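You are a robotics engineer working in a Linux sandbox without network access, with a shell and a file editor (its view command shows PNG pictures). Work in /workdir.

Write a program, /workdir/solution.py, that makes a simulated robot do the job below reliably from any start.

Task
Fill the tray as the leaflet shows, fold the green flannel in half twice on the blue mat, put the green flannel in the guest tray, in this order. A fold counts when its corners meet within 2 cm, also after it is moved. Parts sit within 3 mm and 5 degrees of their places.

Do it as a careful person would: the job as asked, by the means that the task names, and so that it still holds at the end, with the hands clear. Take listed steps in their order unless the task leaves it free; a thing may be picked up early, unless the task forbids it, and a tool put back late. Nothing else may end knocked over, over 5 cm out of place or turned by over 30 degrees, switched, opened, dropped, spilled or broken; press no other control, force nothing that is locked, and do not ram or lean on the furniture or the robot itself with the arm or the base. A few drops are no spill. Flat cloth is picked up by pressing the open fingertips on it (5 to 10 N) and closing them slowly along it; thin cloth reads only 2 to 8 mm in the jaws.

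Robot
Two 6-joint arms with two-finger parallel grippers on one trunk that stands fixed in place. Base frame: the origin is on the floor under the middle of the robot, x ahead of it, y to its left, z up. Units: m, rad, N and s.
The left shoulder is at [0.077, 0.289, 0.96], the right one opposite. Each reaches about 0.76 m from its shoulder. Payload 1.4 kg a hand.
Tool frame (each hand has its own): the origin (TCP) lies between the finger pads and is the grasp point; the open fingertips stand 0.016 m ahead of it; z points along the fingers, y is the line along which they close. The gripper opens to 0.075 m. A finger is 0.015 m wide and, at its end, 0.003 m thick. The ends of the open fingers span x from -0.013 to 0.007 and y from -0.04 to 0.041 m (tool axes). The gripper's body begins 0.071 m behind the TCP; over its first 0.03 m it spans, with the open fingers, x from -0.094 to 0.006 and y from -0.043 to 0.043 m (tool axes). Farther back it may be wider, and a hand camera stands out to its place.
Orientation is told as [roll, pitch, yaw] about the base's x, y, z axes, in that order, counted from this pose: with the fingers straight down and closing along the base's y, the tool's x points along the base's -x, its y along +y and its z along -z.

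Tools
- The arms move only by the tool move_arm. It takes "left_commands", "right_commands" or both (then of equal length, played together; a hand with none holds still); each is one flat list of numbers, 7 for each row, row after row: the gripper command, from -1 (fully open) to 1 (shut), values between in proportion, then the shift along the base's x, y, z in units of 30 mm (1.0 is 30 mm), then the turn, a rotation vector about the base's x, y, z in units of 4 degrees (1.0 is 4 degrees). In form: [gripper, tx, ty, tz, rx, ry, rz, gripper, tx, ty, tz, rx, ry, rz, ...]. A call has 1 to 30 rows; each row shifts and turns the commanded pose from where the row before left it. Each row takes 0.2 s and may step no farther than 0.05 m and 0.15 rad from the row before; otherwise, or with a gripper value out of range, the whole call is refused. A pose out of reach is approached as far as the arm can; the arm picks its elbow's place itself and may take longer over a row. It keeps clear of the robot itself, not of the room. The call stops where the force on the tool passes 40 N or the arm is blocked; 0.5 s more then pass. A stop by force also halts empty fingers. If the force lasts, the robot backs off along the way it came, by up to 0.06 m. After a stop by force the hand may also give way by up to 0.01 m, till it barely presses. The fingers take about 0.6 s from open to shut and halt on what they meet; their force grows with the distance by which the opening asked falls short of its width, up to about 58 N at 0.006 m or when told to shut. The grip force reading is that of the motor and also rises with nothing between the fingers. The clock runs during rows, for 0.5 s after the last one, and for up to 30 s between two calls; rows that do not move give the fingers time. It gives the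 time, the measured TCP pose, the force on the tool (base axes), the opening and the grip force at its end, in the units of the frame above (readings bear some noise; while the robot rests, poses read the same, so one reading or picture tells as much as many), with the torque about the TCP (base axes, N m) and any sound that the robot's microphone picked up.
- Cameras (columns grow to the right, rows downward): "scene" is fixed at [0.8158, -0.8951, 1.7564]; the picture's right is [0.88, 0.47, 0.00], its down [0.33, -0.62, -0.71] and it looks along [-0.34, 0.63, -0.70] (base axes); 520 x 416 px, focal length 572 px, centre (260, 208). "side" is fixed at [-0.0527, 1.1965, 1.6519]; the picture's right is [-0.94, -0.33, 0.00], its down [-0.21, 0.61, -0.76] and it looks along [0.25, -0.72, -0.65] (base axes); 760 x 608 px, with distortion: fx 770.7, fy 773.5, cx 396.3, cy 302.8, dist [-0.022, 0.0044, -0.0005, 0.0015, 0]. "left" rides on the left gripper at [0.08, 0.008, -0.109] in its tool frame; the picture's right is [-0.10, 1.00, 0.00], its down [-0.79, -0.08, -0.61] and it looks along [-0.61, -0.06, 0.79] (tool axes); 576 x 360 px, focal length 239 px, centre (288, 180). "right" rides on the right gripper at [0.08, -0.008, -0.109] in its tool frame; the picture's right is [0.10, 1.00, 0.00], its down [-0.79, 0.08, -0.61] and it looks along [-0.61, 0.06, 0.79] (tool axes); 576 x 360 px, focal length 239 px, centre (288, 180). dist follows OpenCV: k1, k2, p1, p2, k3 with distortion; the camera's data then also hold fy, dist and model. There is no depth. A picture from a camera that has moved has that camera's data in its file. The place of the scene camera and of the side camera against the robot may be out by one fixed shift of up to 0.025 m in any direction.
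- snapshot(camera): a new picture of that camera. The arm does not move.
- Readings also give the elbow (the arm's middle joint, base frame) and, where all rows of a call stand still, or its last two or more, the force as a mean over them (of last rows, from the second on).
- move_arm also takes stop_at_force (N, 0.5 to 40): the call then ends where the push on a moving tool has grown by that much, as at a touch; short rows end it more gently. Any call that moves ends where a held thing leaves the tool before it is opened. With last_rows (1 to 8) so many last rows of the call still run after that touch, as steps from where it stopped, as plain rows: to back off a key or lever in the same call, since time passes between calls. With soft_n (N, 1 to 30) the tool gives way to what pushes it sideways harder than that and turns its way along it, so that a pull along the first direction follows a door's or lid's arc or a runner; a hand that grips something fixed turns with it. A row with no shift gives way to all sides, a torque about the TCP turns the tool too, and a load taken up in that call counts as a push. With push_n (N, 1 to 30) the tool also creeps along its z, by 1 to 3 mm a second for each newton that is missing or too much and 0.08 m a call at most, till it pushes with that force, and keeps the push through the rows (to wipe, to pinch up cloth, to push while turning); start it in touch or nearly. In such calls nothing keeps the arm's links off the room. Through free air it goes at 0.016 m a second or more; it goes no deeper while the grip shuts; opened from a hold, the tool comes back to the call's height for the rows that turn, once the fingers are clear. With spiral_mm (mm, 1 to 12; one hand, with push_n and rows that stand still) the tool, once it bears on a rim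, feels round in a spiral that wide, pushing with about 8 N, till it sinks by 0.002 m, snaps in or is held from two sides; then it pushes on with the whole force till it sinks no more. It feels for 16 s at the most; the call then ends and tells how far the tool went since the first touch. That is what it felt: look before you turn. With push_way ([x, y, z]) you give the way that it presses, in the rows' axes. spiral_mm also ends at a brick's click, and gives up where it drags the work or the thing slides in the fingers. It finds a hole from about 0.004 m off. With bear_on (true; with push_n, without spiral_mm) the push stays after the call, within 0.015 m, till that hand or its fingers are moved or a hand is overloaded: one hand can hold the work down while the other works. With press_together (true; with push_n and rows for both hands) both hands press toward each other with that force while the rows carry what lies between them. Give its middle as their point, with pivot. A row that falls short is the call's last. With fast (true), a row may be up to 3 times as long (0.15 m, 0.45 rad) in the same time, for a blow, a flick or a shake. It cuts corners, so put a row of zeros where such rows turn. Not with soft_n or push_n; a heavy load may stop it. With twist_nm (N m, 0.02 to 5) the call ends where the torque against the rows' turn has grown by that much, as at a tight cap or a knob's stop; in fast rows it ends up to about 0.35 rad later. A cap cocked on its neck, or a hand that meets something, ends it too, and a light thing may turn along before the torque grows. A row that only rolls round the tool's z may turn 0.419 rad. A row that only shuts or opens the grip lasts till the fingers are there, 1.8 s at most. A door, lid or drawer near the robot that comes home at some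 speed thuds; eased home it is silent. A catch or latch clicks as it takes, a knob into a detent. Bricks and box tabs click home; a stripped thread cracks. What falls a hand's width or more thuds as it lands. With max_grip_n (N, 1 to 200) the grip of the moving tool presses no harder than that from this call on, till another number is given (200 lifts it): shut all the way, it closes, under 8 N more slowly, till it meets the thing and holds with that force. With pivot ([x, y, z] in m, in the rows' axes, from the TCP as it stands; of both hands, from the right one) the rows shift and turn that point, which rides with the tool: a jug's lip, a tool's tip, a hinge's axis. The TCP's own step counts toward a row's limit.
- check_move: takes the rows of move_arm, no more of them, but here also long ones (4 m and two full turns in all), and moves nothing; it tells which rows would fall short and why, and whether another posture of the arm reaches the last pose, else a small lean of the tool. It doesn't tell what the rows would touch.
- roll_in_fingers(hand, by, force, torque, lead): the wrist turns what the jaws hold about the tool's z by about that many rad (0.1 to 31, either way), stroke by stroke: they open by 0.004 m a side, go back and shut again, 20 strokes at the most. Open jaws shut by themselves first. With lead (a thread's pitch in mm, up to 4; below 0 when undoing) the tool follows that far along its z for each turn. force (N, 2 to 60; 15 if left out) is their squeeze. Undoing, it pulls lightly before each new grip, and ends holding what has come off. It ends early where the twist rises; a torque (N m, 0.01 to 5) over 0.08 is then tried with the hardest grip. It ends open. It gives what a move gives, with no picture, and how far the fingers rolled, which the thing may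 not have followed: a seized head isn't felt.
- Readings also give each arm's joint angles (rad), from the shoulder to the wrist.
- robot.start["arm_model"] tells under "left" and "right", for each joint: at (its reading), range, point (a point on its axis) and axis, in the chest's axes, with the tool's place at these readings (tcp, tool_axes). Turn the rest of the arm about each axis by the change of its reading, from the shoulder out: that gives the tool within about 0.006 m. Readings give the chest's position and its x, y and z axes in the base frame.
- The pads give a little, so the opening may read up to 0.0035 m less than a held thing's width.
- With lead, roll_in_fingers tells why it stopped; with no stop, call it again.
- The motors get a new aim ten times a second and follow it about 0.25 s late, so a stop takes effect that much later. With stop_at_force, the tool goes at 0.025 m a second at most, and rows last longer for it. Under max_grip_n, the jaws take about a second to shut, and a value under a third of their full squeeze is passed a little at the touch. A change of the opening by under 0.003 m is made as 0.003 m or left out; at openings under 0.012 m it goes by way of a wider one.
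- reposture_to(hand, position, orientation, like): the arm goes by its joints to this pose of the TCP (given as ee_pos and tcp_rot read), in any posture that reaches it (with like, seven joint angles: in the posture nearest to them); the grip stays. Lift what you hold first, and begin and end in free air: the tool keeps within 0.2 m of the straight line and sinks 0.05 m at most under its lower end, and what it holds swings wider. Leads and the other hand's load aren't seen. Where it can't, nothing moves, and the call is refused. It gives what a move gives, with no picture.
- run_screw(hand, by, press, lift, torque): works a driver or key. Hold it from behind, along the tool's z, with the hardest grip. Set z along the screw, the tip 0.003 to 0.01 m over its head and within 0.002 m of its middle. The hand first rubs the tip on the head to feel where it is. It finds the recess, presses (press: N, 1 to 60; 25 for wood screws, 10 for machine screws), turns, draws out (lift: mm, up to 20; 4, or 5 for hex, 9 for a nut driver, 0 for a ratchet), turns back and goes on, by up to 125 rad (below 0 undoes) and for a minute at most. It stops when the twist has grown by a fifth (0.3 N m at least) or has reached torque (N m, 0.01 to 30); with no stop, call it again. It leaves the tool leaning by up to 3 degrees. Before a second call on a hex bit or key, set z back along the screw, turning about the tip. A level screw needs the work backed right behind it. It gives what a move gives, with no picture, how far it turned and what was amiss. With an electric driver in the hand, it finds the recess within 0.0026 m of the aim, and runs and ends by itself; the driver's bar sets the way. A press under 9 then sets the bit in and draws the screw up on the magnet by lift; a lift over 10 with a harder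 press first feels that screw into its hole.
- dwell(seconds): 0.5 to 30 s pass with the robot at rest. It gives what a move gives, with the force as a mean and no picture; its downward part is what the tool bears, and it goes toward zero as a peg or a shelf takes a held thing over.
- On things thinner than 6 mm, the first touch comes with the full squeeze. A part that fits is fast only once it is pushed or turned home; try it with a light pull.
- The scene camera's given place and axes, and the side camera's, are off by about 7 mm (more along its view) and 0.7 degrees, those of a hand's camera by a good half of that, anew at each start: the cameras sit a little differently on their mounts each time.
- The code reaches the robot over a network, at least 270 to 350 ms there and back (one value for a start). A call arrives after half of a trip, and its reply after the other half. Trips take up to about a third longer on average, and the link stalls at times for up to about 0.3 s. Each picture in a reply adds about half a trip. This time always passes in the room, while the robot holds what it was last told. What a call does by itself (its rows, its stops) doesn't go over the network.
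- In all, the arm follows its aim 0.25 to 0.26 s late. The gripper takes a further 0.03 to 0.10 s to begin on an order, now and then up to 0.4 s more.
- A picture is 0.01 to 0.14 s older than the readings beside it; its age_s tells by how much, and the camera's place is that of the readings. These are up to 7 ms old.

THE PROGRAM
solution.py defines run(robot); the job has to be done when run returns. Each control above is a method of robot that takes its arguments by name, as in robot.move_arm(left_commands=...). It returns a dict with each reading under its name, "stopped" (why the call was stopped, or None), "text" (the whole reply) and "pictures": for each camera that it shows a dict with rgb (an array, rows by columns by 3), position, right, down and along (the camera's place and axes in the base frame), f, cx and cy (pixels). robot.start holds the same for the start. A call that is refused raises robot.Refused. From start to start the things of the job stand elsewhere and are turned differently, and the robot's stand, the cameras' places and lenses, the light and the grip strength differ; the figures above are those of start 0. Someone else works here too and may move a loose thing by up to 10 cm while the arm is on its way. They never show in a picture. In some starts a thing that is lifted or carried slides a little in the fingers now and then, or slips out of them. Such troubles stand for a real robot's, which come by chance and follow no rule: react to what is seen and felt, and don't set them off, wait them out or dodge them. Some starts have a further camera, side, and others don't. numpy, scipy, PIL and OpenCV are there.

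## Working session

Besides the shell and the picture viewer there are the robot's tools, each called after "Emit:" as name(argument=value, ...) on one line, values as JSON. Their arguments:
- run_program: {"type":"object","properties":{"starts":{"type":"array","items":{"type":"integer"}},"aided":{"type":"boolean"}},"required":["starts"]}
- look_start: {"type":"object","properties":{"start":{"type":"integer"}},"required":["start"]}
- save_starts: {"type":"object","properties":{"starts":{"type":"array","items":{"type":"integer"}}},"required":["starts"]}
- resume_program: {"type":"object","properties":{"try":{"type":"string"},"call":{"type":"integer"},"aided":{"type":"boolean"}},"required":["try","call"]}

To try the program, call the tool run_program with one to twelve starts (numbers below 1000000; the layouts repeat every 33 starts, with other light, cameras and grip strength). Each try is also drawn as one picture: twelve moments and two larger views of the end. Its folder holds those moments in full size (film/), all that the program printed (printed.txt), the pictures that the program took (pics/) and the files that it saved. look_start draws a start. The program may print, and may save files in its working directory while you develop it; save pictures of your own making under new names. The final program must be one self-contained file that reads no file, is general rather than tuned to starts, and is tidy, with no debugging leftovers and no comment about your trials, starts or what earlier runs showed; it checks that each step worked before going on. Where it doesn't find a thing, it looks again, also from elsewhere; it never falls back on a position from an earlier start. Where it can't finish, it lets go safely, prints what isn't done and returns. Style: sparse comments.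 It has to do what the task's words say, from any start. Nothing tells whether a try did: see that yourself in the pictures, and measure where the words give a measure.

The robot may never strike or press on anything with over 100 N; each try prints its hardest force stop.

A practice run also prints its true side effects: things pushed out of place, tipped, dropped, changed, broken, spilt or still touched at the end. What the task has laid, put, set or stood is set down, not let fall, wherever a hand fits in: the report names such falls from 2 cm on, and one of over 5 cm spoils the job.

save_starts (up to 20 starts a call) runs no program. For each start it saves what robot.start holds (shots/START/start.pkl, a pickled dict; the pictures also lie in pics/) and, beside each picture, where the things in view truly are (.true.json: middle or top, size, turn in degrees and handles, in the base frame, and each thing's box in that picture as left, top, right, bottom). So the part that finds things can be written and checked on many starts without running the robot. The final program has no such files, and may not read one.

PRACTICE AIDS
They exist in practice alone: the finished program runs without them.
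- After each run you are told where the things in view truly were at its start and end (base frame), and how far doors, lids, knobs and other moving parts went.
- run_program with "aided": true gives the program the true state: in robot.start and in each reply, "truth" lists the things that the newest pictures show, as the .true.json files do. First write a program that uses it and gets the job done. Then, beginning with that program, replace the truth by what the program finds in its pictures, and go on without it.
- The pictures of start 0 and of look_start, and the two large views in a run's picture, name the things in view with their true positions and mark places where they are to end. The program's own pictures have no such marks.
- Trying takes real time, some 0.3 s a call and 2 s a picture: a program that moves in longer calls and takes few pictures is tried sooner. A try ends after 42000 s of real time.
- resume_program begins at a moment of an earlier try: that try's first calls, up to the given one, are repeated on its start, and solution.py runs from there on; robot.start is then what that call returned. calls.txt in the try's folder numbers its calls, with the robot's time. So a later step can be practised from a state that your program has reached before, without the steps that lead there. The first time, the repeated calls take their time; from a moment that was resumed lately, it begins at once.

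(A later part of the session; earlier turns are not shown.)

```bash
cd /workdir && cat src/parts.py
```

```text
# ---------------------------------------------------------------- seeing the parts

SURE, FOUND, FOLLOWED = 0.5, 0.38, 0.16

# Two ends of a stretch of log(green/red), log(green/blue), and its width.
COLOURS = {'green': (0.26, 0.45, 0.38, 0.48, 0.16), 'orange': (-0.45, 0.5, -0.57, 1.0, 0.07), 'pink': (-0.52, 0.03, -0.35, -0.06, 0.1),
           'white': (-0.03, 0.07, -0.11, 0.13, 0.055), 'teal': (0.12, -0.02, 0.42, -0.07, 0.055), 'lilac': (-0.19, -0.25, -0.16, -0.2, 0.08),
           'red': (-1.0, 0.35, -0.75, 0.1, 0.2), 'bamboo': (-0.23, 0.4, -0.38, 0.8, 0.05), 'blue': (0.1, -0.13, 0.4, -0.3, 0.09)}


def likeness(hues, colour):
    *ends, width = COLOURS[colour]
    a, b = np.float32(ends).reshape(2, 2)
    share = np.clip((hues - a) @ (b - a) / ((b - a) @ (b - a)), 0, 1)
    return np.clip(2 - norm(hues - a - share[..., None] * (b - a)) / width * 1.3, 0, 1)


def likeness_in_shade(hues, colour, labelled=False):
    """The same for a part that may lie in the hand's warm shadow, or wear a white label."""
    both = np.stack([hues, hues - np.float32([-0.08, 0.11])])
    return np.maximum(likeness(both, colour), labelled * 0.7 * likeness(both, 'white')).max(0)


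def ring(z, a, b=None, r=None):
    """A circle, an ellipse, or with r an oblong with round corners; given in mm."""
    angles = (np.arange(40) + 0.5) * np.pi / 20
    way, half = np.c_[np.cos(angles), np.sin(angles)], np.array([a, a if b is None else b])
    return np.c_[way * half if r is None else np.sign(way) * (half - r) + r * way, np.full(40, z)] / 1000


class Piece:
    """A convex piece of a part, spanned by rings."""

    def __init__(self, colour, *rings):
        self.colour = colour
        self.points = np.vstack([ring(*r) for r in rings])
        self.planes = np.unique(ConvexHull(self.points).equations.round(5), axis=0)
        low, high = self.points.min(0), self.points.max(0)
        self.middle, self.half = (low + high) / 2, (high - low) / 2
        self.rounding = rings[1][3] / 1000 if len(rings[1]) > 3 else self.half[:2].min()
        shares = np.random.default_rng(0).uniform(0, 1, (24, 2))
        sides = ring(*rings[0])[::5].repeat(3, 0), ring(*rings[-1])[::5].repeat(3, 0)
        self.core = (sides[0] + (0.15 + 0.7 * shares[:, :1]) * (sides[1] - sides[0])) * np.c_[0.8 * np.sqrt(shares[:, [1, 1]]), np.ones(24)]

    def crossed(self, points, eye, margin=0.0005):
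        room, rate = points @ self.planes[:, :3].T + self.planes[:, 3] + margin, (eye - points) @ self.planes[:, :3].T
        share = -room / np.where(rate == 0, 1e-12, rate)
        return np.where(rate < 0, share, 0).max(1) < np.where(rate >= 0, share, 1).min(1)

    def distance(self, points):
        d = np.abs(points - self.middle) - self.half
        flat = d[..., :2] + self.rounding
        d = np.stack([norm(np.maximum(flat, 0)) + np.minimum(flat.max(-1), 0) - self.rounding, d[..., 2]], -1)
        return norm(np.maximum(d, 0)) + np.minimum(d.max(-1), 0)


class Shape:
    def __init__(self, pieces, rims=(), mouth=None, is_round=True, labelled=False):
        self.pieces, self.is_round, self.labelled = pieces, is_round, labelled
        self.rims = [ring(*r) for r in rims] + ([ring(*mouth)] if mouth else [])
        self.mouth = mouth and Piece(None, (mouth[0] - 0.1, *mouth[1:]), (mouth[0] + 2, *mouth[1:]))
        self.points = np.vstack([piece.points for piece in pieces])
        self.height, self.radius = self.points[:, 2].max(), norm(self.points[:, :2]).max()
        self.middle = self.height / 2 * UP

    def hides(self, points, eye):
        hidden = np.any([piece.crossed(points, eye) for piece in self.pieces], 0)
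        return hidden & ~self.mouth.crossed(points, eye, 0.0) if self.mouth else hidden

    def contour(self, view, camera):
        """Points on its outlines and rims, their outward picture normals, and the piece of each (-1 on a rim)."""
        rows = []
        for k, points in list(enumerate(piece.points for piece in self.pieces)) + [(-1, rim) for rim in self.rims]:
            uv = view.project(points, camera)
            order = cv2.convexHull(uv.astype(np.float32), returnPoints=False)[:, 0]
            loop = np.c_[points, uv][np.r_[order, order[0]]]
            sides = np.diff(loop, axis=0)
            ends = np.cumsum(norm(sides[:, 3:]))
            marks = np.linspace(0, ends[-1], int(np.clip(ends[-1] / 2.5, 8, 120)), endpoint=False)
            i = np.searchsorted(ends, marks, 'right')
            spots = loop[i + 1] - sides[i] * ((ends[i] - marks) / norm(sides[i, 3:]))[:, None]
            normals = unit(np.roll(spots[:, 3:], -1, 0) - np.roll(spots[:, 3:], 1, 0))[:, ::-1] * [1, -1]
            keep = (normals * unit(sides[i, 3:])[:, ::-1] * [1, -1]).sum(1) > 0.9
            if k < 0:
                keep &= np.any([piece.crossed(spots[:, :3], 2 * spots[:, :3] - camera[0], 0.0012) for piece in self.pieces], 0)
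            rows.append(np.c_[spots[:, :3], normals, np.full(len(i), k)][keep])
        rows = np.vstack(rows)
        rows = rows[~np.any([piece.crossed(rows[:, :3], camera[0]) for piece in self.pieces], 0)]
        return rows[:, :3], rows[:, 3:5], rows[:, 5].astype(int)


def bottle(colour):
    return Shape([Piece(colour, (0, 13.5), (1.5, 14.9), (59.5, 14.9), (63.3, 13.7), (66.4, 10.3)),
                  Piece(colour, (66.4, 10.3), (81.3, 10.3), (81.9, 9.7))], labelled=True)


TUBE = Shape([Piece('blue', (0, 11.3), (20.5, 11.3)), Piece('white', (20.5, 11.4), (52, 12.7, 7.3), (84, 14, 0.6))], is_round=False)
DISH = Shape([Piece('teal', (0, 37.2, 25.2, 6), (10, 39, 27, 8), (16.6, 39, 27, 8), (17.5, 38.2, 26.2, 7.2))],
             mouth=(17.2, 35.8, 23.8, 4.5), is_round=False)
SOAP = Shape([Piece('lilac', (0, 24.2, 13.2, 1), (4.8, 29, 18, 6.5), (1.4, 27.6, 16.6, 5), (20.4, 27.6, 16.6, 5), (17, 29, 18, 6.5),
                    (21.8, 24.2, 13.2, 1))], is_round=False)
POT = Shape([Piece('white', (0, 24), (44.5, 24.1), (44.8, 23.8))], [(44.5, 24.1)], mouth=(44.6, 21.2))
CANDLE = Shape([Piece('red', (0, 17.4), (26.2, 18.9))], [(26.2, 18.9)])
LID = Shape([Piece('bamboo', (0, 20), (5.9, 20)), Piece('bamboo', (5.9, 24), (11.6, 24)),
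             Piece('bamboo', (11.6, 7.6), (25.8, 7.6), (26.8, 6.6))], [(11.6, 24)])


class Fixtures:
    """The tray, as what parts rest on, and it and the robot's base plate as they block the view."""

    def __init__(self, world):
        self.world = world

    @property
    def pose(self):
        return flat_pose(self.world.tray)

    def hides(self, points, eye):
        def at_height(z):
            return points + np.clip((z - points[:, 2:]) / np.maximum(eye[2] - points[:, 2:], 1e-3), 0, 1) * (eye - points)

        by_plate = np.any([box_distance(at_height(z), *PLATE) < 0.006 for z in (0.845, 0.895)], 0)
        return by_plate | (tray_distance(at_height(TABLE + TRAY_HIGH - 0.001), self.world.tray) < -0.0005)


class Thing:
    """A shape somewhere: in the room, or riding on the tray or in a hand."""

    def __init__(self, name, shape):
        self.name, self.shape = name, shape
        self.base = self.local = None

    def put(self, pose, base=None):
        self.base, self.local = base, compose(invert(base.pose), pose) if base else pose

    @property
    def pose(self):
        return compose(self.base.pose, self.local) if self.base else self.local

    def solids(self):
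        return [carry(self.pose, piece.points[::2]) for piece in self.shape.pieces]

    def distance(self, points):
        local = carry(invert(self.pose), points)
        return np.min([piece.distance(local) for piece in self.shape.pieces], 0)

    def hides(self, points, eye):
        back = invert(self.pose)
        points, eye = carry(back, points), carry(back, eye)
        if norm(cross(self.shape.middle - eye, unit(points - eye))).min(initial=1) > np.hypot(self.shape.radius, self.shape.height / 2):
            return np.zeros(len(points), bool)
        return self.shape.hides(points, eye)


class Sight:
    """What one view shows of a shape at about a pose."""

    def __init__(self, view, shape, pose, screens):
        self.view, self.shape = view, shape
        points, normals, pieces = shape.contour(view, compose(invert(pose), view.pose))
        self.full = len(points)
        shown = self.shown(carry(pose, points), screens)
        self.points, self.normals, self.pieces = points[shown], normals[shown], pieces[shown]

    def shown(self, points, screens):
        view = self.view
        shown = view.sees(view.project(points), 4) & (view.local(points)[:, 2] > 0.03)
        for screen in screens:
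            shown &= ~screen.hides(points, view.pose[0])
        return shown

    def find(self, pose, reach):
        """The likeliest edge across each point."""
        view, uv, rows = self.view, self.view.project(carry(pose, self.points)), np.arange(len(self.points))
        profiles, offsets = across(view.colour, uv, self.normals, reach + 2)
        level = ndimage.gaussian_filter1d(profiles, 6, axis=1)
        rise = rises(profiles) / norm(level)[..., None]
        strength = np.sqrt(np.maximum(9 * (rise ** 2).sum(-1) - 8 * (rise * unit(level)).sum(-1) ** 2, 0))
        hues = sample(view.hues, uv[:, None] + offsets[:, None] * self.normals[:, None])
        own = np.ones_like(strength)
        for k, piece in enumerate(self.shape.pieces):
            own[self.pieces == k] = likeness_in_shade(hues[self.pieces == k], piece.colour, self.shape.labelled and k == 0)
        fitting = 0.15 + np.roll(own, 9, 1) * (1 - 0.5 * np.roll(own, -9, 1))
        crests = (strength == ndimage.maximum_filter1d(strength, 5, axis=1)) & (np.abs(offsets) <= reach) & (strength > 0.025)
        merit = crests * np.sqrt(np.minimum(strength, 0.25)) * fitting * np.exp(-(offsets / reach) ** 2)
        i = np.clip(merit.argmax(1), 1, len(offsets) - 2)
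        a, b, c = (strength[rows, i + k] for k in (-1, 0, 1))
        self.found = uv + self.normals * (offsets[i] + 0.125 * np.clip((a - c) / np.minimum(a - 2 * b + c, -1e-9), -1, 1))[:, None]
        self.trust = crests[rows, i] * np.minimum(b / 0.08, 1) * np.minimum(2 * fitting[rows, i], 1)

    def misfit(self, pose):
        points = carry(pose, self.points)
        pull = self.view.pull(points, self.normals)
        return ((self.found - self.view.project(points)) * self.normals).sum(1), np.c_[pull, cross(points - pose[0], pull)]


class Fit:
    """A shape's pose, drawn from a guess to the edges in the views; the doubt is the spread of its twist."""

    def __init__(self, shape, guess, views, doubt, screens=(), reaches=(6, 4, 3, 2, 2)):
        info, twist, self.pose = np.linalg.inv(doubt), np.zeros(6), guess
        self.met, self.colour, self.seen, self.sights = 0.0, 0.0, 0.0, []
        for reach in reaches:
            sights = [s for s in (Sight(view, shape, self.pose, screens) for view in views) if len(s.points) > max(10, 0.2 * s.full)]
            if not sights:
                return
            for sight in sights:
                sight.find(self.pose, reach)
            trust = np.concatenate([sight.trust for sight in sights])
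            for scale in (reach / 2, reach / 3, reach / 4):
                miss, J = map(np.concatenate, zip(*(sight.misfit(self.pose) for sight in sights)))
                weight = trust * edge_weights(miss, scale)
                twist = twist + np.linalg.solve(J.T * weight @ J + info, J.T @ (weight * miss) - info @ twist)
                self.pose = nudged(guess, twist)
        self.sights, self.spread = sights, np.linalg.inv(J.T * weight @ J + info)
        self.seen = sum(len(sight.points) / sight.full for sight in sights)
        self.met = np.mean(trust * np.exp(-(miss / 1.0) ** 2))
        shades = []
        for sight, piece in itertools.product(sights, shape.pieces):
            core = carry(self.pose, piece.core)
            hues = sample(sight.view.hues, sight.view.project(core))[sight.shown(core, screens)]
            shades += [np.max([likeness_in_shade(hues, p.colour, shape.labelled and piece is shape.pieces[0]) for p in shape.pieces], 0)]
        self.colour = np.concatenate(shades + [[0]]).mean()

    @property
    def merit(self):
        return self.met * self.colour * min(1.0, 0.5 + self.seen)


def tilt_of(pose):
    return np.arccos(min(1.0, pose[1][2, 2]))


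def resting_doubt(shape, pose, shift, yaw):
    return np.diag([shift, shift, 0.0004, 0.003, 0.003, 1e-4 if shape.is_round and tilt_of(pose) < 0.05 else yaw]) ** 2


def free_doubt(shape, pose, shift, swing):
    """The doubt of a part that may be shifted, and swung about its middle, in any way."""
    axes = pose[1].T * [[swing], [swing], [1e-4 if shape.is_round else swing]]
    twists = np.vstack([np.eye(3, 6) * shift, np.c_[cross(axes, -pose[1] @ shape.middle), axes]])
    return twists.T @ twists


def likeness_map(view, colour):
    if colour not in view.maps:
        view.maps[colour] = likeness(view.hues, colour).astype(np.float32)
    return view.maps[colour]


def grain_of(view):
    """For each pixel the direction of its edge as a doubled angle, short where there is none."""
    if 'grain' not in view.maps:
        logs = np.log(view.colour)
        g = slopes(np.dstack([logs.mean(2), 2 * (logs - logs.mean(2, keepdims=True))]), 0.8)
        gx, gy = g[..., :4], g[..., 4:]
        tensor = cv2.GaussianBlur(np.dstack([(gx * gx - gy * gy).sum(2), 2 * (gx * gy).sum(2), (gx * gx + gy * gy).sum(2)]), (0, 0), 0.7)
        view.maps['grain'] = tensor[..., :2] / (tensor[..., 2:] + np.float32(0.02 ** 2))
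    return view.maps['grain']


def along_grain(view, uv, normals):
    nx, ny = np.moveaxis(normals, -1, 0)
    return (sample(grain_of(view), uv) * np.stack([nx * nx - ny * ny, 2 * nx * ny], -1)).sum(-1)


def likely_spots(shape, views, spots, screens):
    """The spots where the views best show the shape's colours and rims, the likeliest first."""
    total, count = np.zeros(len(spots)), np.zeros(len(spots))
    around = ring(1000 * shape.height, 1000 * shape.radius + 6)[::5]
    for view in views:
        maps = {piece.colour: likeness_map(view, piece.colour) for piece in shape.pieces}
        middles = spots + shape.middle
        shown = view.sees(view.project(middles), 6) & (view.local(middles)[:, 2] > 0.05)
        for screen in screens:
            shown[shown] = ~screen.hides(middles[shown], view.pose[0])
        count[shown] += 1
        shown &= np.max([sample(cv2.dilate(m, np.ones((7, 7))), view.project(middles)) for m in maps.values()], 0) > 0.3
        if not shown.any():
            continue

        def pixels(points):
            return view.project(spots[shown, None] + points)

        total[shown] += np.mean([sample(maps[p.colour], pixels(p.core[::3] * [0.7, 0.7, 1])).mean(1) for p in shape.pieces], 0)
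        total[shown] -= 0.4 * sample(maps[shape.pieces[-1].colour], pixels(around)).mean(1)
        for rim in shape.rims[:shape.is_round]:
            uv = pixels(rim[::2])
            total[shown] += 2 * along_grain(view, uv, unit(np.roll(uv, 1, 1) - np.roll(uv, -1, 1))[..., ::-1] * [1, -1]).mean(1)
    score = total / (count + 0.7)
    for _ in range(4):
        best = spots[score.argmax()]
        yield best
        score[norm(spots - best) < 0.015] = -1


def best_of(shape, views, poses, shifts, screens):
    """These poses, each shifted so that its contour runs best along the views' edges, the best first."""
    scores = np.zeros((len(poses), len(shifts)))
    for score, pose in zip(scores, poses):
        count = 10
        for sight in (Sight(view, shape, pose, screens) for view in views):
            if len(sight.points) > 10:
                every = max(2, len(sight.points) // 50)
                normals = sight.normals[::every]
                uv = sight.view.project(carry(pose, sight.points[::every]) + shifts[:, None])
                score += along_grain(sight.view, uv, normals).sum(1)
                for k, piece in enumerate(shape.pieces):
                    own = sight.pieces[::every] == k
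                    if own.any():
                        score += 0.5 * sample(likeness_map(sight.view, piece.colour), uv[:, own] - 3 * normals[own]).sum(1)
                count += uv.shape[1]
        score /= count
    return [shifted(poses[k], shifts[scores[k].argmax()]) for k in np.argsort(-scores.max(1))]


def square_of(reach, step):
    return np.array([(x, y, 0) for x, y in itertools.product(np.arange(-reach, reach + 1e-6, step), repeat=2)])


def resting(shape, spot, R):
    """The pose with this attitude whose middle is over the spot and whose lowest point is level with it."""
    return at(spot[:2] - (R @ shape.middle)[:2], spot[2] - (shape.points @ R[2]).min()), R


def standing_fits(shape, views, spots, screens):
    for spot in likely_spots(shape, views, spots, screens):
        yaws = (0.0,) if shape.is_round else np.arange(15) * np.pi / 15
        guess = best_of(shape, views, [(spot, rz(yaw)) for yaw in yaws], square_of(0.012, 0.0015), screens)[0]
        yield Fit(shape, guess, views, resting_doubt(shape, guess, 0.003, 0.15), screens, (4, 3, 3, 3))


def fallen_fits(shape, views, spots, screens):
    lump = Shape([Piece(shape.pieces[0].colour, (4, 8), (22, 8))])
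    tilts, rolls = np.radians([20, 50, 75, 90, 100, 130]), (0.0, np.pi / 2)[:2 - shape.is_round]
    attitudes = [rz(yaw) @ ry(tilt) @ rz(roll) for yaw in np.arange(30) * np.pi / 15 for tilt in tilts for roll in rolls]
    for spot in likely_spots(lump, views, spots, screens):
        near = sorted(views, key=lambda view: norm(view.pose[0] - spot) + (not view.sees(view.project(spot + 0.015 * UP), 20)))[:3]
        for guess in best_of(shape, near, [resting(shape, spot, R) for R in attitudes], square_of(0.008 + shape.height / 3, 0.002), screens)[:4]:
            yield Fit(shape, guess, views, free_doubt(shape, guess, 0.004, 0.15), screens, (6, 5, 4, 3, 3))


def first_sure(fits):
    """The first fit that leaves no doubt, or else the best."""
    best = None
    for fit in fits:
        best = fit if best is None or fit.merit > best.merit else best
        if best.merit > SURE:
            break
    return best
```

```bash
cd /workdir && cat src/plan.py
```

```text
# ---------------------------------------------------------------- choosing grips

PAD = 0.008


class Grip:
    """A way to hold a part: the pads' point on it (mm), the hand's heading, the width, and how far to open to let go."""

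    def __init__(self, point, heading, width, play=10, cost=0.0, seats=True):
        self.point, self.heading, self.width, self.play = np.array(point) / 1000, heading, width / 1000, play / 1000
        self.cost, self.seats = cost, seats
        self.wide = min(self.width + 0.018, JAW)

    def hold(self, lean):
        """The tool's pose in the part's frame."""
        R = tool_rot(self.heading, lean)
        return self.point - PAD * R[:, 2], R


class Part(Thing):
    """A thing with its place on its host: the point in the host's frame, and how deep it is sunk there."""

    def __init__(self, name, shape, grips, squeeze, host, place, sunk):
        super().__init__(name, shape)
        self.grips, self.squeeze, self.host, self.place, self.sunk = grips, squeeze, host, np.array(place), sunk
        self.seated, self.placings, self.yaw_doubt = False, 0, 0.1

    @property
    def seat(self):
        return compose(self.host.pose, (self.place, rz(np.pi / 2 * isinstance(self.host, Fixtures))))

    @property
    def top(self):
        return carry(self.pose, self.shape.points)[:, 2].max()

    def copies(self, pose):
        """The poses that look the same."""
        count = 24 if self.shape.is_round else 2
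        return [(pose[0], pose[1] @ rz(2 * np.pi * k / count)) for k in range(count)]


def kit(tray):
    """The parts in the leaflet's order."""
    square = np.pi / 2
    by_body = [Grip((0, 0, 49), 0, 29.8), Grip((0, 0, 76), 0, 20.6, cost=0.3)]
    parts = [Part(f'{colour} bottle', bottle(colour), by_body, 25, tray, at(hole, HOLE_FLOOR), TRAY_HIGH - HOLE_FLOOR)
             for colour, (hole, _) in zip(('green', 'orange', 'pink'), HOLES)]
    grips = [Grip((0, 0, 56), square, 24.5), Grip((0, 0, 52), 0, 16), Grip((0, 0, 15), square, 22.6, cost=0.1, seats=False)]
    tube = Part('toothpaste', TUBE, grips, 20, tray, at(HOLES[3][0], TUBE_FLOOR), TRAY_HIGH - TUBE_FLOOR)
    pot = Part('pot', POT, [Grip((0, 0, 34), 0, 48)], 25, tray, at(POT_SEAT, POT_FLOOR), TRAY_HIGH - POT_FLOOR)
    grips = [Grip((0, 0, 16), 0, 54, 7, seats=False), Grip((37.5, 0, 19.6), square, 3, 11, 0.2), Grip((-37.5, 0, 19.6), square, 3, 11, 0.2),
             Grip((0, 25.5, 19.6), 0, 3, 11, 0.2), Grip((0, -25.5, 19.6), 0, 3, 11, 0.2)]
    dish = Part('dish', DISH, grips, 40, tray, at(DISH_SEAT, DISH_FLOOR), TRAY_HIGH - DISH_FLOOR)
    candle = Part('candle', CANDLE, [Grip((0, 0, 27), 0, 37.6)], 15, pot, (0, 0, 0.005), 0.04)
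    grips = [Grip((0, 0, 18), square, 58, 8), Grip((0, 0, 18), 0, 36, 8, 0.1), Grip((0, 0, 24), square, 58, 8, 0.4), Grip((0, 0, 24), 0, 36, 8, 0.4)]
    soap = Part('soap', SOAP, grips, 15, dish, (0, 0, 0.0045), 0.013)
    lid = Part('lid', LID, [Grip((0, 0, 24), 0, 15.2)], 20, pot, (0, 0, 0.0389), 0.0059)
    return parts + [tube, pot, dish, candle, soap, lid]


def has_fallen(pose):
    return tilt_of(pose) > 0.55


def tipped(shape, pose, spin):
    """The pose, tipped by a rotation vector over its lowest edge."""
    offsets = shape.points @ pose[1].T
    edge = offsets[(offsets @ turn(spin)[2]).argmin()]
    return pose[0] + edge - turn(spin) @ edge, turn(spin) @ pose[1]


class Move:
    """One lift: which arm holds the part how, the copies of its pose at both ends, and how well that suits."""

    def __init__(self, arm, grip, lean, start, goal, merit, seats):
        self.arm, self.grip, self.lean, self.hold = arm, grip, lean, grip.hold(lean)
        self.start, self.goal, self.merit, self.seats = start, goal, merit, seats
        self.rest = goal


class Planner:
    def __init__(self, rig, part):
        self.rig, self.part = rig, part
        leans = range(-22, 24) if has_fallen(part.pose) else range(-6, 12)
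        self.ways = list(itertools.product(rig.arms.values(), part.grips, np.array(leans) / 10))
        self.known = {}

    def ease(self, arm, tool, opening, taking):
        """From 0 to 1: how freely the hand can come straight down to this pose."""
        rig, part = self.rig, self.part
        if slack(ik(arm.hand, tool)) < -0.15:
            return 0.0
        qs = [arm.joints_for(shifted(tool, z * UP)) for z in (0, 0.007, 0.03, 0.06)]
        loose = min(min(map(slack, qs[:3])) - 0.04, slack(qs[3]) - 0.01) / 0.1
        if loose <= 0 or rig.clearance(arm, qs[:1], opening, TABLE, (part, part.host), False) < 0.002:
            return 0.0
        if taking and rig.clearance(arm, qs[:1], opening, TABLE, (part,), False) < 0:
            return 0.0
        room = (rig.clearance(arm, qs[1:], opening, TABLE, (part, part.host), False) - 0.002) / 0.009
        return max(0.0, min(loose, room, 1.0))

    def choices(self, way, pose):
        """The pose's copies with the most that each could be worth, the best first."""
        key = way, pose[0].tobytes(), pose[1].tobytes()
            arm, grip, lean = way
            hold, choices = grip.hold(lean), [(0.0, None)]
            for copy_ in self.part.copies(pose):
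                p, R = compose(copy_, hold)
                twist, slant = abs(wrap(bearing(R[:, 1]) - np.pi / 2 - facing(arm.hand, p))), np.arctan2(-R[2, 0], -R[2, 2])
                if twist < 2.2 and abs(R[2, 1]) < 0.45 and -0.95 < slant < 1.4:
                    choices.append(((1 - 0.1 * twist - abs(R[2, 1])) * (1 - grip.cost - 0.3 * abs(slant - 0.3)), copy_))
            self.known[key] = sorted(choices, key=lambda choice: -choice[0])

    def best_copy(self, way, pose, taking):
        key = way, pose[0].tobytes(), pose[1].tobytes(), taking
            arm, grip, lean = way
            best = 0.0, None
            for most, copy_ in self.choices(way, pose):
                if most > best[0]:
                    ease = self.ease(arm, compose(copy_, grip.hold(lean)), grip.wide if taking else grip.width + grip.play, taking)
                    best = max(best, (most * ease, copy_), key=lambda pair: pair[0])
            self.known[key] = best

    def move(self, start, goal, seats, least=0.0):
        """The best single lift between two poses, if it is better than that. A squat part may be left to tip upright."""
        best = None
        may_tip = has_fallen(start) and not has_fallen(goal) and self.part.shape.height < 0.05
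        for way in sorted(self.ways, key=lambda way: -self.choices(way, start)[0][0]):
            arm, grip, lean = way
            for spared in np.sign(lean) * np.array([0.0, 0.2, 0.4] if may_tip else [0.0]):
                eased = arm, grip, lean - spared
                if seats and not grip.seats or self.choices(way, start)[0][0] <= least or self.choices(eased, goal)[0][0] <= least:
                    continue
                ease, first = self.best_copy(way, start, True)
                other, last = self.best_copy(eased, goal, False) if ease > least else (0.0, None)
                if min(ease, other) * (1 - abs(spared)) > least:
                    least = min(ease, other) * (1 - abs(spared))
                    best = Move(*way, first, last, least, seats)
                    best.goal = tipped(self.part.shape, last, spared * compose(last, best.hold)[1][:, 1])
        return best

    def stops(self, attitude):
        """Poses in the tray's bay where the part can be set down to be taken anew."""
        shape, tray = self.part.shape, flat_pose(self.rig.world.tray)
        yaws = np.arange(12) * np.pi / 6 if attitude[2, 2] < 1 else np.arange(1 if shape.is_round else 8) * np.pi / 8
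        for offset, yaw in itertools.product(((0.02, 0), (0.045, 0.04), (0.045, -0.04), (-0.03, 0)), yaws):
            stop = resting(shape, carry(tray, at(BAY + offset, BAY_FLOOR)), rz(yaw) @ attitude)
            outline = carry(stop, shape.points[::3])
            if all(thing.distance(outline).min() > 0.02 for thing in self.rig.things if thing is not self.part):
                yield stop

    def to_bay(self, start, least=0.0):
        best = None
        for stop in self.stops(np.eye(3)):
            best = self.move(start, stop, False, best.merit + 0.02 if best else least) or best
        return best

    def onward(self, start, least=0.0):
        """The lift to the seat; for a fallen part, the one that stands it up."""
        return self.to_bay(start, least) if has_fallen(start) else self.move(start, self.part.seat, True, least)

    def first_move(self, wary=True):
        """That lift, or else one to a stop from where it goes better."""
        start = self.part.pose
        best = self.onward(start)
        if best and (best.merit > (0.15 if has_fallen(start) else 0.35) or not wary):
            return best
        least = 1.6 * best.merit if best else 0.0
        for stop in self.stops(start[1] if has_fallen(start) else np.eye(3)):
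            there = self.move(start, stop, False, least)
            onward = there and self.onward(stop, least)
            if onward:
                best, least = there, min(there.merit, onward.merit) + 0.02
        return best
```

```bash
cd /workdir && cat src/fill.py
```

```text
# ---------------------------------------------------------------- filling the tray

ABOVE_PARTS = TABLE + 0.085
# Where to look for parts: the hand, the place relative to the tray, the hand's spin.
LOOKOUTS = (('right', (-0.14, -0.19), 0), ('right', (-0.15, -0.33), 0), ('right', (-0.02, -0.23), 0), ('right', (0.06, -0.2), 1),
            ('right', (0.06, -0.25), -1), ('right', (0.21, -0.2), 0))
ELSEWHERE = (('right', (-0.16, -0.27), 1), ('right', (-0.16, -0.27), -1), ('right', (0.02, -0.34), 0), ('right', (0.2, -0.32), 0),
             ('right', (0.1, -0.12), 0), ('right', (-0.08, -0.05), 0), ('left', (-0.1, -0.05), 0), ('left', (0.08, -0.05), 0),
             ('left', (0.2, 0.06), 0), ('left', (-0.05, 0.18), 0))


class Filler:
    def __init__(self, rig):
        self.rig = rig
        self.tray = Fixtures(rig.world)
        self.parts = kit(self.tray)

    # ---- finding

    def screens(self, part):
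        return [self.tray] + [thing for thing in self.rig.things if thing is not part]

    def set_down(self, part, pose):
        on_tray = floor_at(pose[0][:2], self.rig.world.tray) > TABLE
        part.put(pose, self.tray if on_tray else None)
        if part not in self.rig.things:
            self.rig.things.append(part)

    def accept(self, part, fit):
        self.set_down(part, fit.pose)
        part.yaw_doubt = np.hypot(np.sqrt(fit.spread[5, 5]), 0.005)

    def forget(self, part):
        part.base, part.seated = None, False
        self.rig.things = [thing for thing in self.rig.things if thing is not part]

    def refit(self, part, views, shift=0.003, least=FOUND):
        """Follow a resting part over a short way; None if it is out of sight."""
        fit = Fit(part.shape, part.pose, views, resting_doubt(part.shape, part.pose, shift, part.yaw_doubt), self.screens(part))
        note('refit', self, part, fit)
        if fit.merit > least:
            self.accept(part, fit)
        return fit.merit > least if fit.seen > 0.4 or fit.merit > least else None

    def examine(self, target, first=None):
        """Close views of a place from two sides."""
        rig, views = self.rig, []
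        for arm in sorted(rig.arms.values(), key=lambda arm: (arm is not first, norm(target - arm_base(arm.hand)))):
            for side in (1, -1):
                for swerve, distance in itertools.product((0.8, 0.55, 0.3, 0.1), (0.19, 0.23, 0.28, 0.34)):
                    with contextlib.suppress(Trouble):
                        views.append(rig.inspect(arm, target, distance, (0.1, 0.85), (side * swerve,)))
                        break
            rig.park(arm)
            if len(views) > 1:
                break
        return views

    def survey(self, lookouts=LOOKOUTS):
        """Find the parts that are not yet in their places."""
        rig, views = self.rig, []
        for hand, places in itertools.groupby(lookouts, key=lambda lookout: lookout[0]):
            for _, offset, spin in places:
                with contextlib.suppress(Trouble):
                    views.append(rig.inspect(rig.arms[hand], carry(self.tray.pose, at(offset, 0.02)), 0.31, spin=spin))
            rig.park(rig.arms[hand])
        loose = sorted((part for part in self.parts if not part.seated), key=lambda part: part.shape in (POT, TUBE, LID))
        for part in loose:
            if part in rig.things and self.refit(part, views) is False:
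                self.forget(part)
        for search in (self.glance_for, self.search_for):
            for part in loose:
                if part not in rig.things:
                    search(part, views, self.free_spots(0.12 if lookouts is LOOKOUTS else 0.27))

    def free_spots(self, leftmost):
        rig = self.rig
        xy = rig.world.tray[:2] + np.mgrid[-0.27:0.33:0.003, -0.42:leftmost:0.003].reshape(2, -1).T
        spots = np.c_[xy, floor_at(xy, rig.world.tray)]
        rooms = [thing.distance(spots + 0.005 * UP) - 0.005 for thing in rig.things] + [leaflet_distance(spots, rig.world.tray) + 0.02]
        return spots[np.min(rooms, 0) > 0]

    def glance_for(self, part, views, spots):
        fit = first_sure(standing_fits(part.shape, views, spots, self.screens(part)))
        note('found', self, part, fit)
        if fit.merit > SURE:
            self.accept(part, fit)

    def search_for(self, part, views, spots):
        """Look for a part in any attitude, and take a closer look at what seems to be it."""
        shape, screens = part.shape, self.screens(part)
        seats = [shifted(part.seat, rise * UP) for rise in (0, 0.007)] if part.host is self.tray or part.host.seated else []
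        for closer in range(3):
            by_seat = (Fit(shape, seat, views, free_doubt(shape, seat, 0.005, 0.2), screens, (9, 7, 5, 4, 3, 3)) for seat in seats)
            fit = first_sure(itertools.chain(standing_fits(shape, views, spots, screens), by_seat, fallen_fits(shape, views, spots, screens)))
            note('searched', self, part, fit)
            if closer and fit.merit > FOUND:
                return self.accept(part, fit)
            if closer == 2 or fit.merit < 0.08:
                return None
            views = views + self.examine(carry(fit.pose, shape.middle))

    # ---- moving

    def steer(self, arm, offset, goal, gain=0.8):
        """Move the aim by what a frame on the tool still misses of its goal; gives what it misses then."""
        miss = gap(goal, compose(arm.pose, offset))
        step = np.where(np.abs(miss) > [0.004, 0.004, 0.004, 0.03, 0.03, 0.03], 1.0, gain) * miss
        aim = compose(nudged(compose(arm.aimed(), offset), step), invert(offset))
        if not self.rig.line(arm, aim, pace=0.012, rest=1):
            raise Trouble(f'the {arm.hand} hand was stopped')
        return gap(goal, compose(arm.pose, offset))

    def aloft(self, arm, tool, least, opening=None):
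        """The lowest pose over this one from which the hand can travel."""
        best = (-1.0, None)
        for rise in np.arange(least, least + 0.16, 0.015):
            pose = arm.leaning(shifted(tool, rise * UP), most=0.3, margin=0.02)
            if pose:
                room = self.rig.clearance(arm, [arm.joints_for(pose)], opening)
                best = max(best, (room, pose), key=lambda pair: pair[0])
                if room > 0.018:
                    break
        if best[1] is None:
            raise Trouble(f'the {arm.hand} arm has no room to rise')
        return best[1]

    def rise(self, arm, least=0.02):
        tool = arm.pose
        self.rig.line(arm, shifted(tool, least * UP), self.aloft(arm, tool, least + 0.01), pace=0.018)

    def close_in(self, part, move):
        """Bring the open fingers down around the part, watching it all the way."""
        rig, arm = self.rig, move.arm
        twin, offset = compose(invert(part.pose), move.start), invert(move.hold)
        closing = move.start[1] @ move.hold[1][:, 1]
        upward = unit(UP - closing * closing[2])

        def goal(rise):
            return shifted(compose(part.pose, twin), rise * upward)

        rig.travel(arm, self.aloft(arm, compose(move.start, move.hold), 0.05, move.grip.wide), move.grip.wide)
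        view = rig.look(arm)
        if any(self.refit(other, [view], least=FOLLOWED) is False for other in self.parts if other in rig.things and not other.seated):
            raise Trouble('a part has been moved')
        over = part.top - carry(move.start, move.grip.point)[2] + 0.02
        rig.line(arm, compose(goal(over + 0.012), move.hold), pace=0.02)
        for rises in ((over,), (over / 2, 0.006)):
            for rise in rises:
                self.steer(arm, offset, goal(rise))
            if not self.refit(part, [rig.look(arm)], 0.002, FOLLOWED):
                raise Trouble(f'the {part.name} has been moved')
        for _ in range(7):
            miss = self.steer(arm, offset, goal(0))
            note('close in', self, part, miss)
            if norm(miss[:2]) < 0.0013 and abs(miss[2]) < 0.0012:
                break
        if norm(miss[:3]) > 0.005:
            raise Trouble(f'the fingers do not get around the {part.name}')
        return compose(part.pose, twin)

    def take(self, part, move):
        rig, arm, shape = self.rig, move.arm, part.shape
        move.start = start = self.close_in(part, move)
        rig.jaws(arm, 0, max_grip_n=part.squeeze)
        rig.send({arm.hand: [arm.aim] * 2})
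        note('shut', self, part, arm.opening - move.grip.width)
        if not max(move.grip.width - 0.007, 0.0003) < arm.opening < move.grip.width + 0.004:
            raise Trouble(f'the {part.name} is not in the fingers')
        view = rig.look(arm)
        pad, closing = carry(start, move.grip.point), arm.pose[1][:, 1]
        spin = rz(gap(arm.pose, compose(start, move.hold))[5] * (has_fallen(start) or not shape.is_round))
        guess = pad + closing * (closing @ (arm.pose[0] - pad)) + spin @ (start[0] - pad), spin @ start[1]
        fit = Fit(shape, guess, [view], resting_doubt(shape, guess, 0.001, 0.015), self.screens(part), (4, 3, 2, 2))
        note('gripped', self, part, fit)
        part.put(fit.pose if fit.merit > FOLLOWED else guess, arm)
        rig.lowest = TABLE
        self.note_load(part, arm)
        self.rise(arm, 0.02 + part.sunk * (norm(start[0] - part.seat[0]) < 0.02 if part.host is self.tray else 0))
        self.watch_hold(part, move)

    def note_load(self, part, arm):
        outline = carry(part.local, np.vstack([part.shape.points[::5], part.shape.points[::5] * [1, 1, 0.5]]))
        arm.load = np.c_[outline, np.zeros(len(outline))]

    def holds(self, move):
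        return move.arm.grip > 0.99 and move.arm.opening > min(move.grip.width / 10, 0.002)

    def watch_hold(self, part, move):
        """See how the part sits in the fingers: as before, swivelled, or slid."""
        arm, shape = move.arm, part.shape
        if not self.holds(move):
            raise Trouble(f'the {part.name} has slipped out of the fingers')
        view, screens = self.rig.look(arm), self.screens(part)
        pad, closing = carry(arm.pose, PAD * UP), arm.pose[1][:, 1]
        level, sag = unit(cross(closing, UP)), 0.04 if move.grip.width < 0.006 else 0.008

        def fitted(guess, slide, pivot, rock):
            twists = [np.r_[way, 0, 0, 0] for way in (slide * UP, 0.4 * slide * level, 0.0003 * closing)]
            twists += [np.r_[cross(way, guess[0] - pad), way] for way in (pivot * closing, rock * level, 0.006 * UP)]
            return Fit(shape, guess, [view], np.transpose(twists) @ twists, screens, (9, 6, 4, 3, 2, 2)[3 * (pivot < 0.01):])

        fits = [fitted(part.pose, *doubts) for doubts in ((0.0003, 0.006, 0.006), (0.0004, 0.08, sag), (0.005, 0.08, sag))]
        if max(fit.met for fit in fits) < 0.35:
            swung = [(pad + turn(a * closing) @ (part.pose[0] - pad), turn(a * closing) @ part.pose[1]) for a in np.arange(-0.6, 0.61, 0.05)]
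            slides = np.array([a * level - b * UP for a in np.arange(-0.008, 0.0081, 0.001) for b in np.arange(0, 0.03, 0.001)])
            fits.append(fitted(best_of(shape, [view], swung, slides, screens)[0], 0.002, 0.03, sag))
        fit = fits[np.argmax([fit.met - handicap for fit, handicap in zip(fits, (0, 0.06, 0.14, 0.25))])]
        note('held', self, part, fit, fits)
        if fit.merit > FOLLOWED:
            part.put(fit.pose, arm)
            self.note_load(part, arm)

    def lower(self, part, move):
        """Bring the held part down into its place; true if it got there. Fingers stay above the rim of a pot or dish."""
        rig, arm = self.rig, move.arm
        twin, sunk = compose(invert(part.seat), move.goal) if move.seats else None, part.sunk * move.seats

        def goal(rise, aside=0):
            return shifted(compose(part.seat, twin) if move.seats else move.goal, rise * UP + aside)

        def to(rise, aside=0):
            return self.steer(arm, part.local, goal(rise, aside))

        def settle(rises, aside=0):
            for rise in rises:
                miss = to(rise, aside)
                note('over', self, part, rise, miss)
                if rise <= rises[-1] + 0.001 and norm(miss[:2]) < 0.0006 and abs(miss[2]) < 0.003:
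                    break

        rig.travel(arm, self.aloft(arm, compose(goal(0), invert(part.local)), sunk + 0.03), pace=0.025)
        self.watch_hold(part, move)
        closing = arm.pose[1][:, 1]
        for along, across_ in ((0, 0), (0, 0), (1, 0), (-1, 0), (0, 1), (0, -1)):
            aside = 0.002 * (along * cross(closing, UP) + across_ * closing)
            rig.line(arm, compose(goal(sunk + 0.028), invert(part.local)), pace=0.018)
            for rise in (0.02, 0.013):
                to(sunk + rise)
            self.watch_hold(part, move)
            fingers = moved_balls(compose(goal(0), invert(part.local)), hand_balls(arm.hand, JAW))
            short = max(0.0, goal(sunk)[0][2] - fingers[:, 2].min() + 0.001) * (move.seats and part.host is not self.tray)
            settle(sunk + np.array([0.008, 0.005, 0.003, 0.002, 0.002, 0.002]), aside)
            for rise in np.r_[np.arange(sunk - 0.003, short + 0.002, -0.006), [short] * 4]:
                miss = to(rise, aside)
                lag = (arm.pose[0] - arm.aimed()[0])[2]
                note('in', self, part, rise, miss, lag)
                if lag > 0.02 or rise == short and miss[2] > -0.0007:
                    break
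            if short and lag < 0.02:
                settle([short] * 6)
            if rise - miss[2] < max(short + 0.003, sunk - 0.005) or not move.seats:
                return True
        return False

    def release(self, part, move):
        rig, arm = self.rig, move.arm
        note('letting go', self, part, gap(part.pose, move.goal))
        rig.jaws(arm, arm.opening + move.grip.play + 0.001, 3)
        rig.send({arm.hand: [arm.aim] * 2})
        arm.load = np.zeros((0, 4))
        self.set_down(part, move.rest)
        part.yaw_doubt += 0.03
        rig.world.tray_may_move(0.0007)
        rig.lowest = ABOVE_PARTS
        self.rise(arm, max(part.top - arm.pose[0][2] + 0.025, 0.02))

    def check(self, part, arm=None):
        """Look whether the part sits in its place."""
        shape, screens = part.shape, self.screens(part)
        seat = min(part.copies(part.seat), key=lambda pose: norm(gap(pose, part.pose)))
        views = self.examine(carry(seat, shape.middle), arm)
        home = Fit(shape, seat, views, resting_doubt(shape, seat, 0.002, 0.1), screens)
        free = Fit(shape, seat, views, free_doubt(shape, seat, 0.004, 0.12), screens, (9, 6, 4, 3, 2, 2))
        fit = free if free.met > home.met + 0.1 else home
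        off = gap(fit.pose, seat)
        note('check', self, part, fit, off, [home, free])
        if fit.merit < FOLLOWED:
            self.forget(part)
            return
        self.accept(part, fit)
        leeway = (3 if shape is CANDLE else 1) * (1 + 0.15 * max(part.placings - 1, 0))
        errors = norm(off[:2]) / (0.002 if shape is SOAP else 0.003), off[2] / 0.0025, tilt_of(fit.pose) / 0.06, off[5] / 0.05 * (not shape.is_round)
        part.seated = np.abs(errors).max() < leeway
        if part.seated:
            self.set_down(part, between(seat, home.pose, 0.5))

    def put_back(self, part, move):
        """After a mishap: set down what is still held, and get the hand out of the way."""
        rig, arm = self.rig, move.arm
        if part.base is arm and self.holds(move):
            move.goal, move.rest, move.seats = move.start, move.start, False
            with contextlib.suppress(Trouble):
                self.lower(part, move)
                self.release(part, move)
        if part.base is arm and self.holds(move):
            below = carry(part.pose, part.shape.points)
            drop = (below[:, 2] - floor_at(below[:, :2], rig.world.tray)).min()
            rig.line(arm, shifted(arm.pose, -drop * UP), pace=0.01, stop_at_force=12)
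        if arm.grip > 0.99:
            rig.jaws(arm, min(arm.opening + 0.014, JAW), 3)
        if part.base is arm:
            self.forget(part)
        arm.load, rig.lowest = np.zeros((0, 4)), ABOVE_PARTS
        self.rise(arm)
        rig.park(arm)

    def shift(self, part, move):
        """Carry out one lift; true if it went as planned."""
        try:
            self.take(part, move)
            if not self.lower(part, move):
                raise Trouble(f'the {part.name} does not go in')
            self.release(part, move)
        except Trouble as trouble:
            note('trouble', self, part, trouble)
            self.put_back(part, move)
            return False
        part.placings += move.seats
        if not move.seats:
            self.rig.park(move.arm)
        return True

    def seat(self, part):
        """Get one part into its place, whatever has become of it on the way."""
        rig, wary = self.rig, True
        for attempt in range(12):
            for lookouts in (LOOKOUTS, ELSEWHERE, LOOKOUTS + ELSEWHERE):
                if part not in rig.things:
                    self.survey(lookouts)
            if part in rig.things and part.placings == 0 and norm(part.pose[0] - part.seat[0]) < 0.012:
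                self.check(part)
            if part.seated or part not in rig.things:
                break
            if part.yaw_doubt > 0.03 and not part.shape.is_round:
                self.refit(part, self.examine(carry(part.pose, part.shape.middle)))
            fallen = has_fallen(part.pose)
            move = Planner(rig, part).first_move(wary)
            note('plan', self, part, move)
            if move is None:
                if not self.make_room(part):
                    break
            elif not self.shift(part, move):
                wary = True
                self.survey()
            elif move.seats:
                self.check(part, move.arm)
            else:
                wary = fallen
            if part.seated:
                break
        return part.seated

    def make_room(self, part):
        """Take the nearest loose neighbour to the bay."""
        loose = [thing for thing in self.rig.things if thing is not part and not thing.seated and thing.base is None]
        for other in sorted(loose, key=lambda thing: norm(thing.pose[0] - part.pose[0]))[:3]:
            move = Planner(self.rig, other).to_bay(other.pose)
            if move and norm(other.pose[0] - part.pose[0]) < 0.15:
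                if not self.shift(other, move):
                    self.survey()
                return True
        return False

    def fill(self):
        """Seat the parts in the leaflet's order; of its first four, those behind the tray go first. Gives what is left out."""
        self.rig.lowest, self.rig.heap = ABOVE_PARTS, 0.05
        self.survey()
        behind = [part for part in self.parts[:4] if part in self.rig.things and carry(invert(self.tray.pose), part.pose[0])[1] > -0.14]
        for part in behind + [part for part in self.parts if part not in behind]:
            note('next', self, part)
            if part.host is self.tray or part.host.seated:
                self.seat(part)
        return [part.name for part in self.parts if not part.seated]
```

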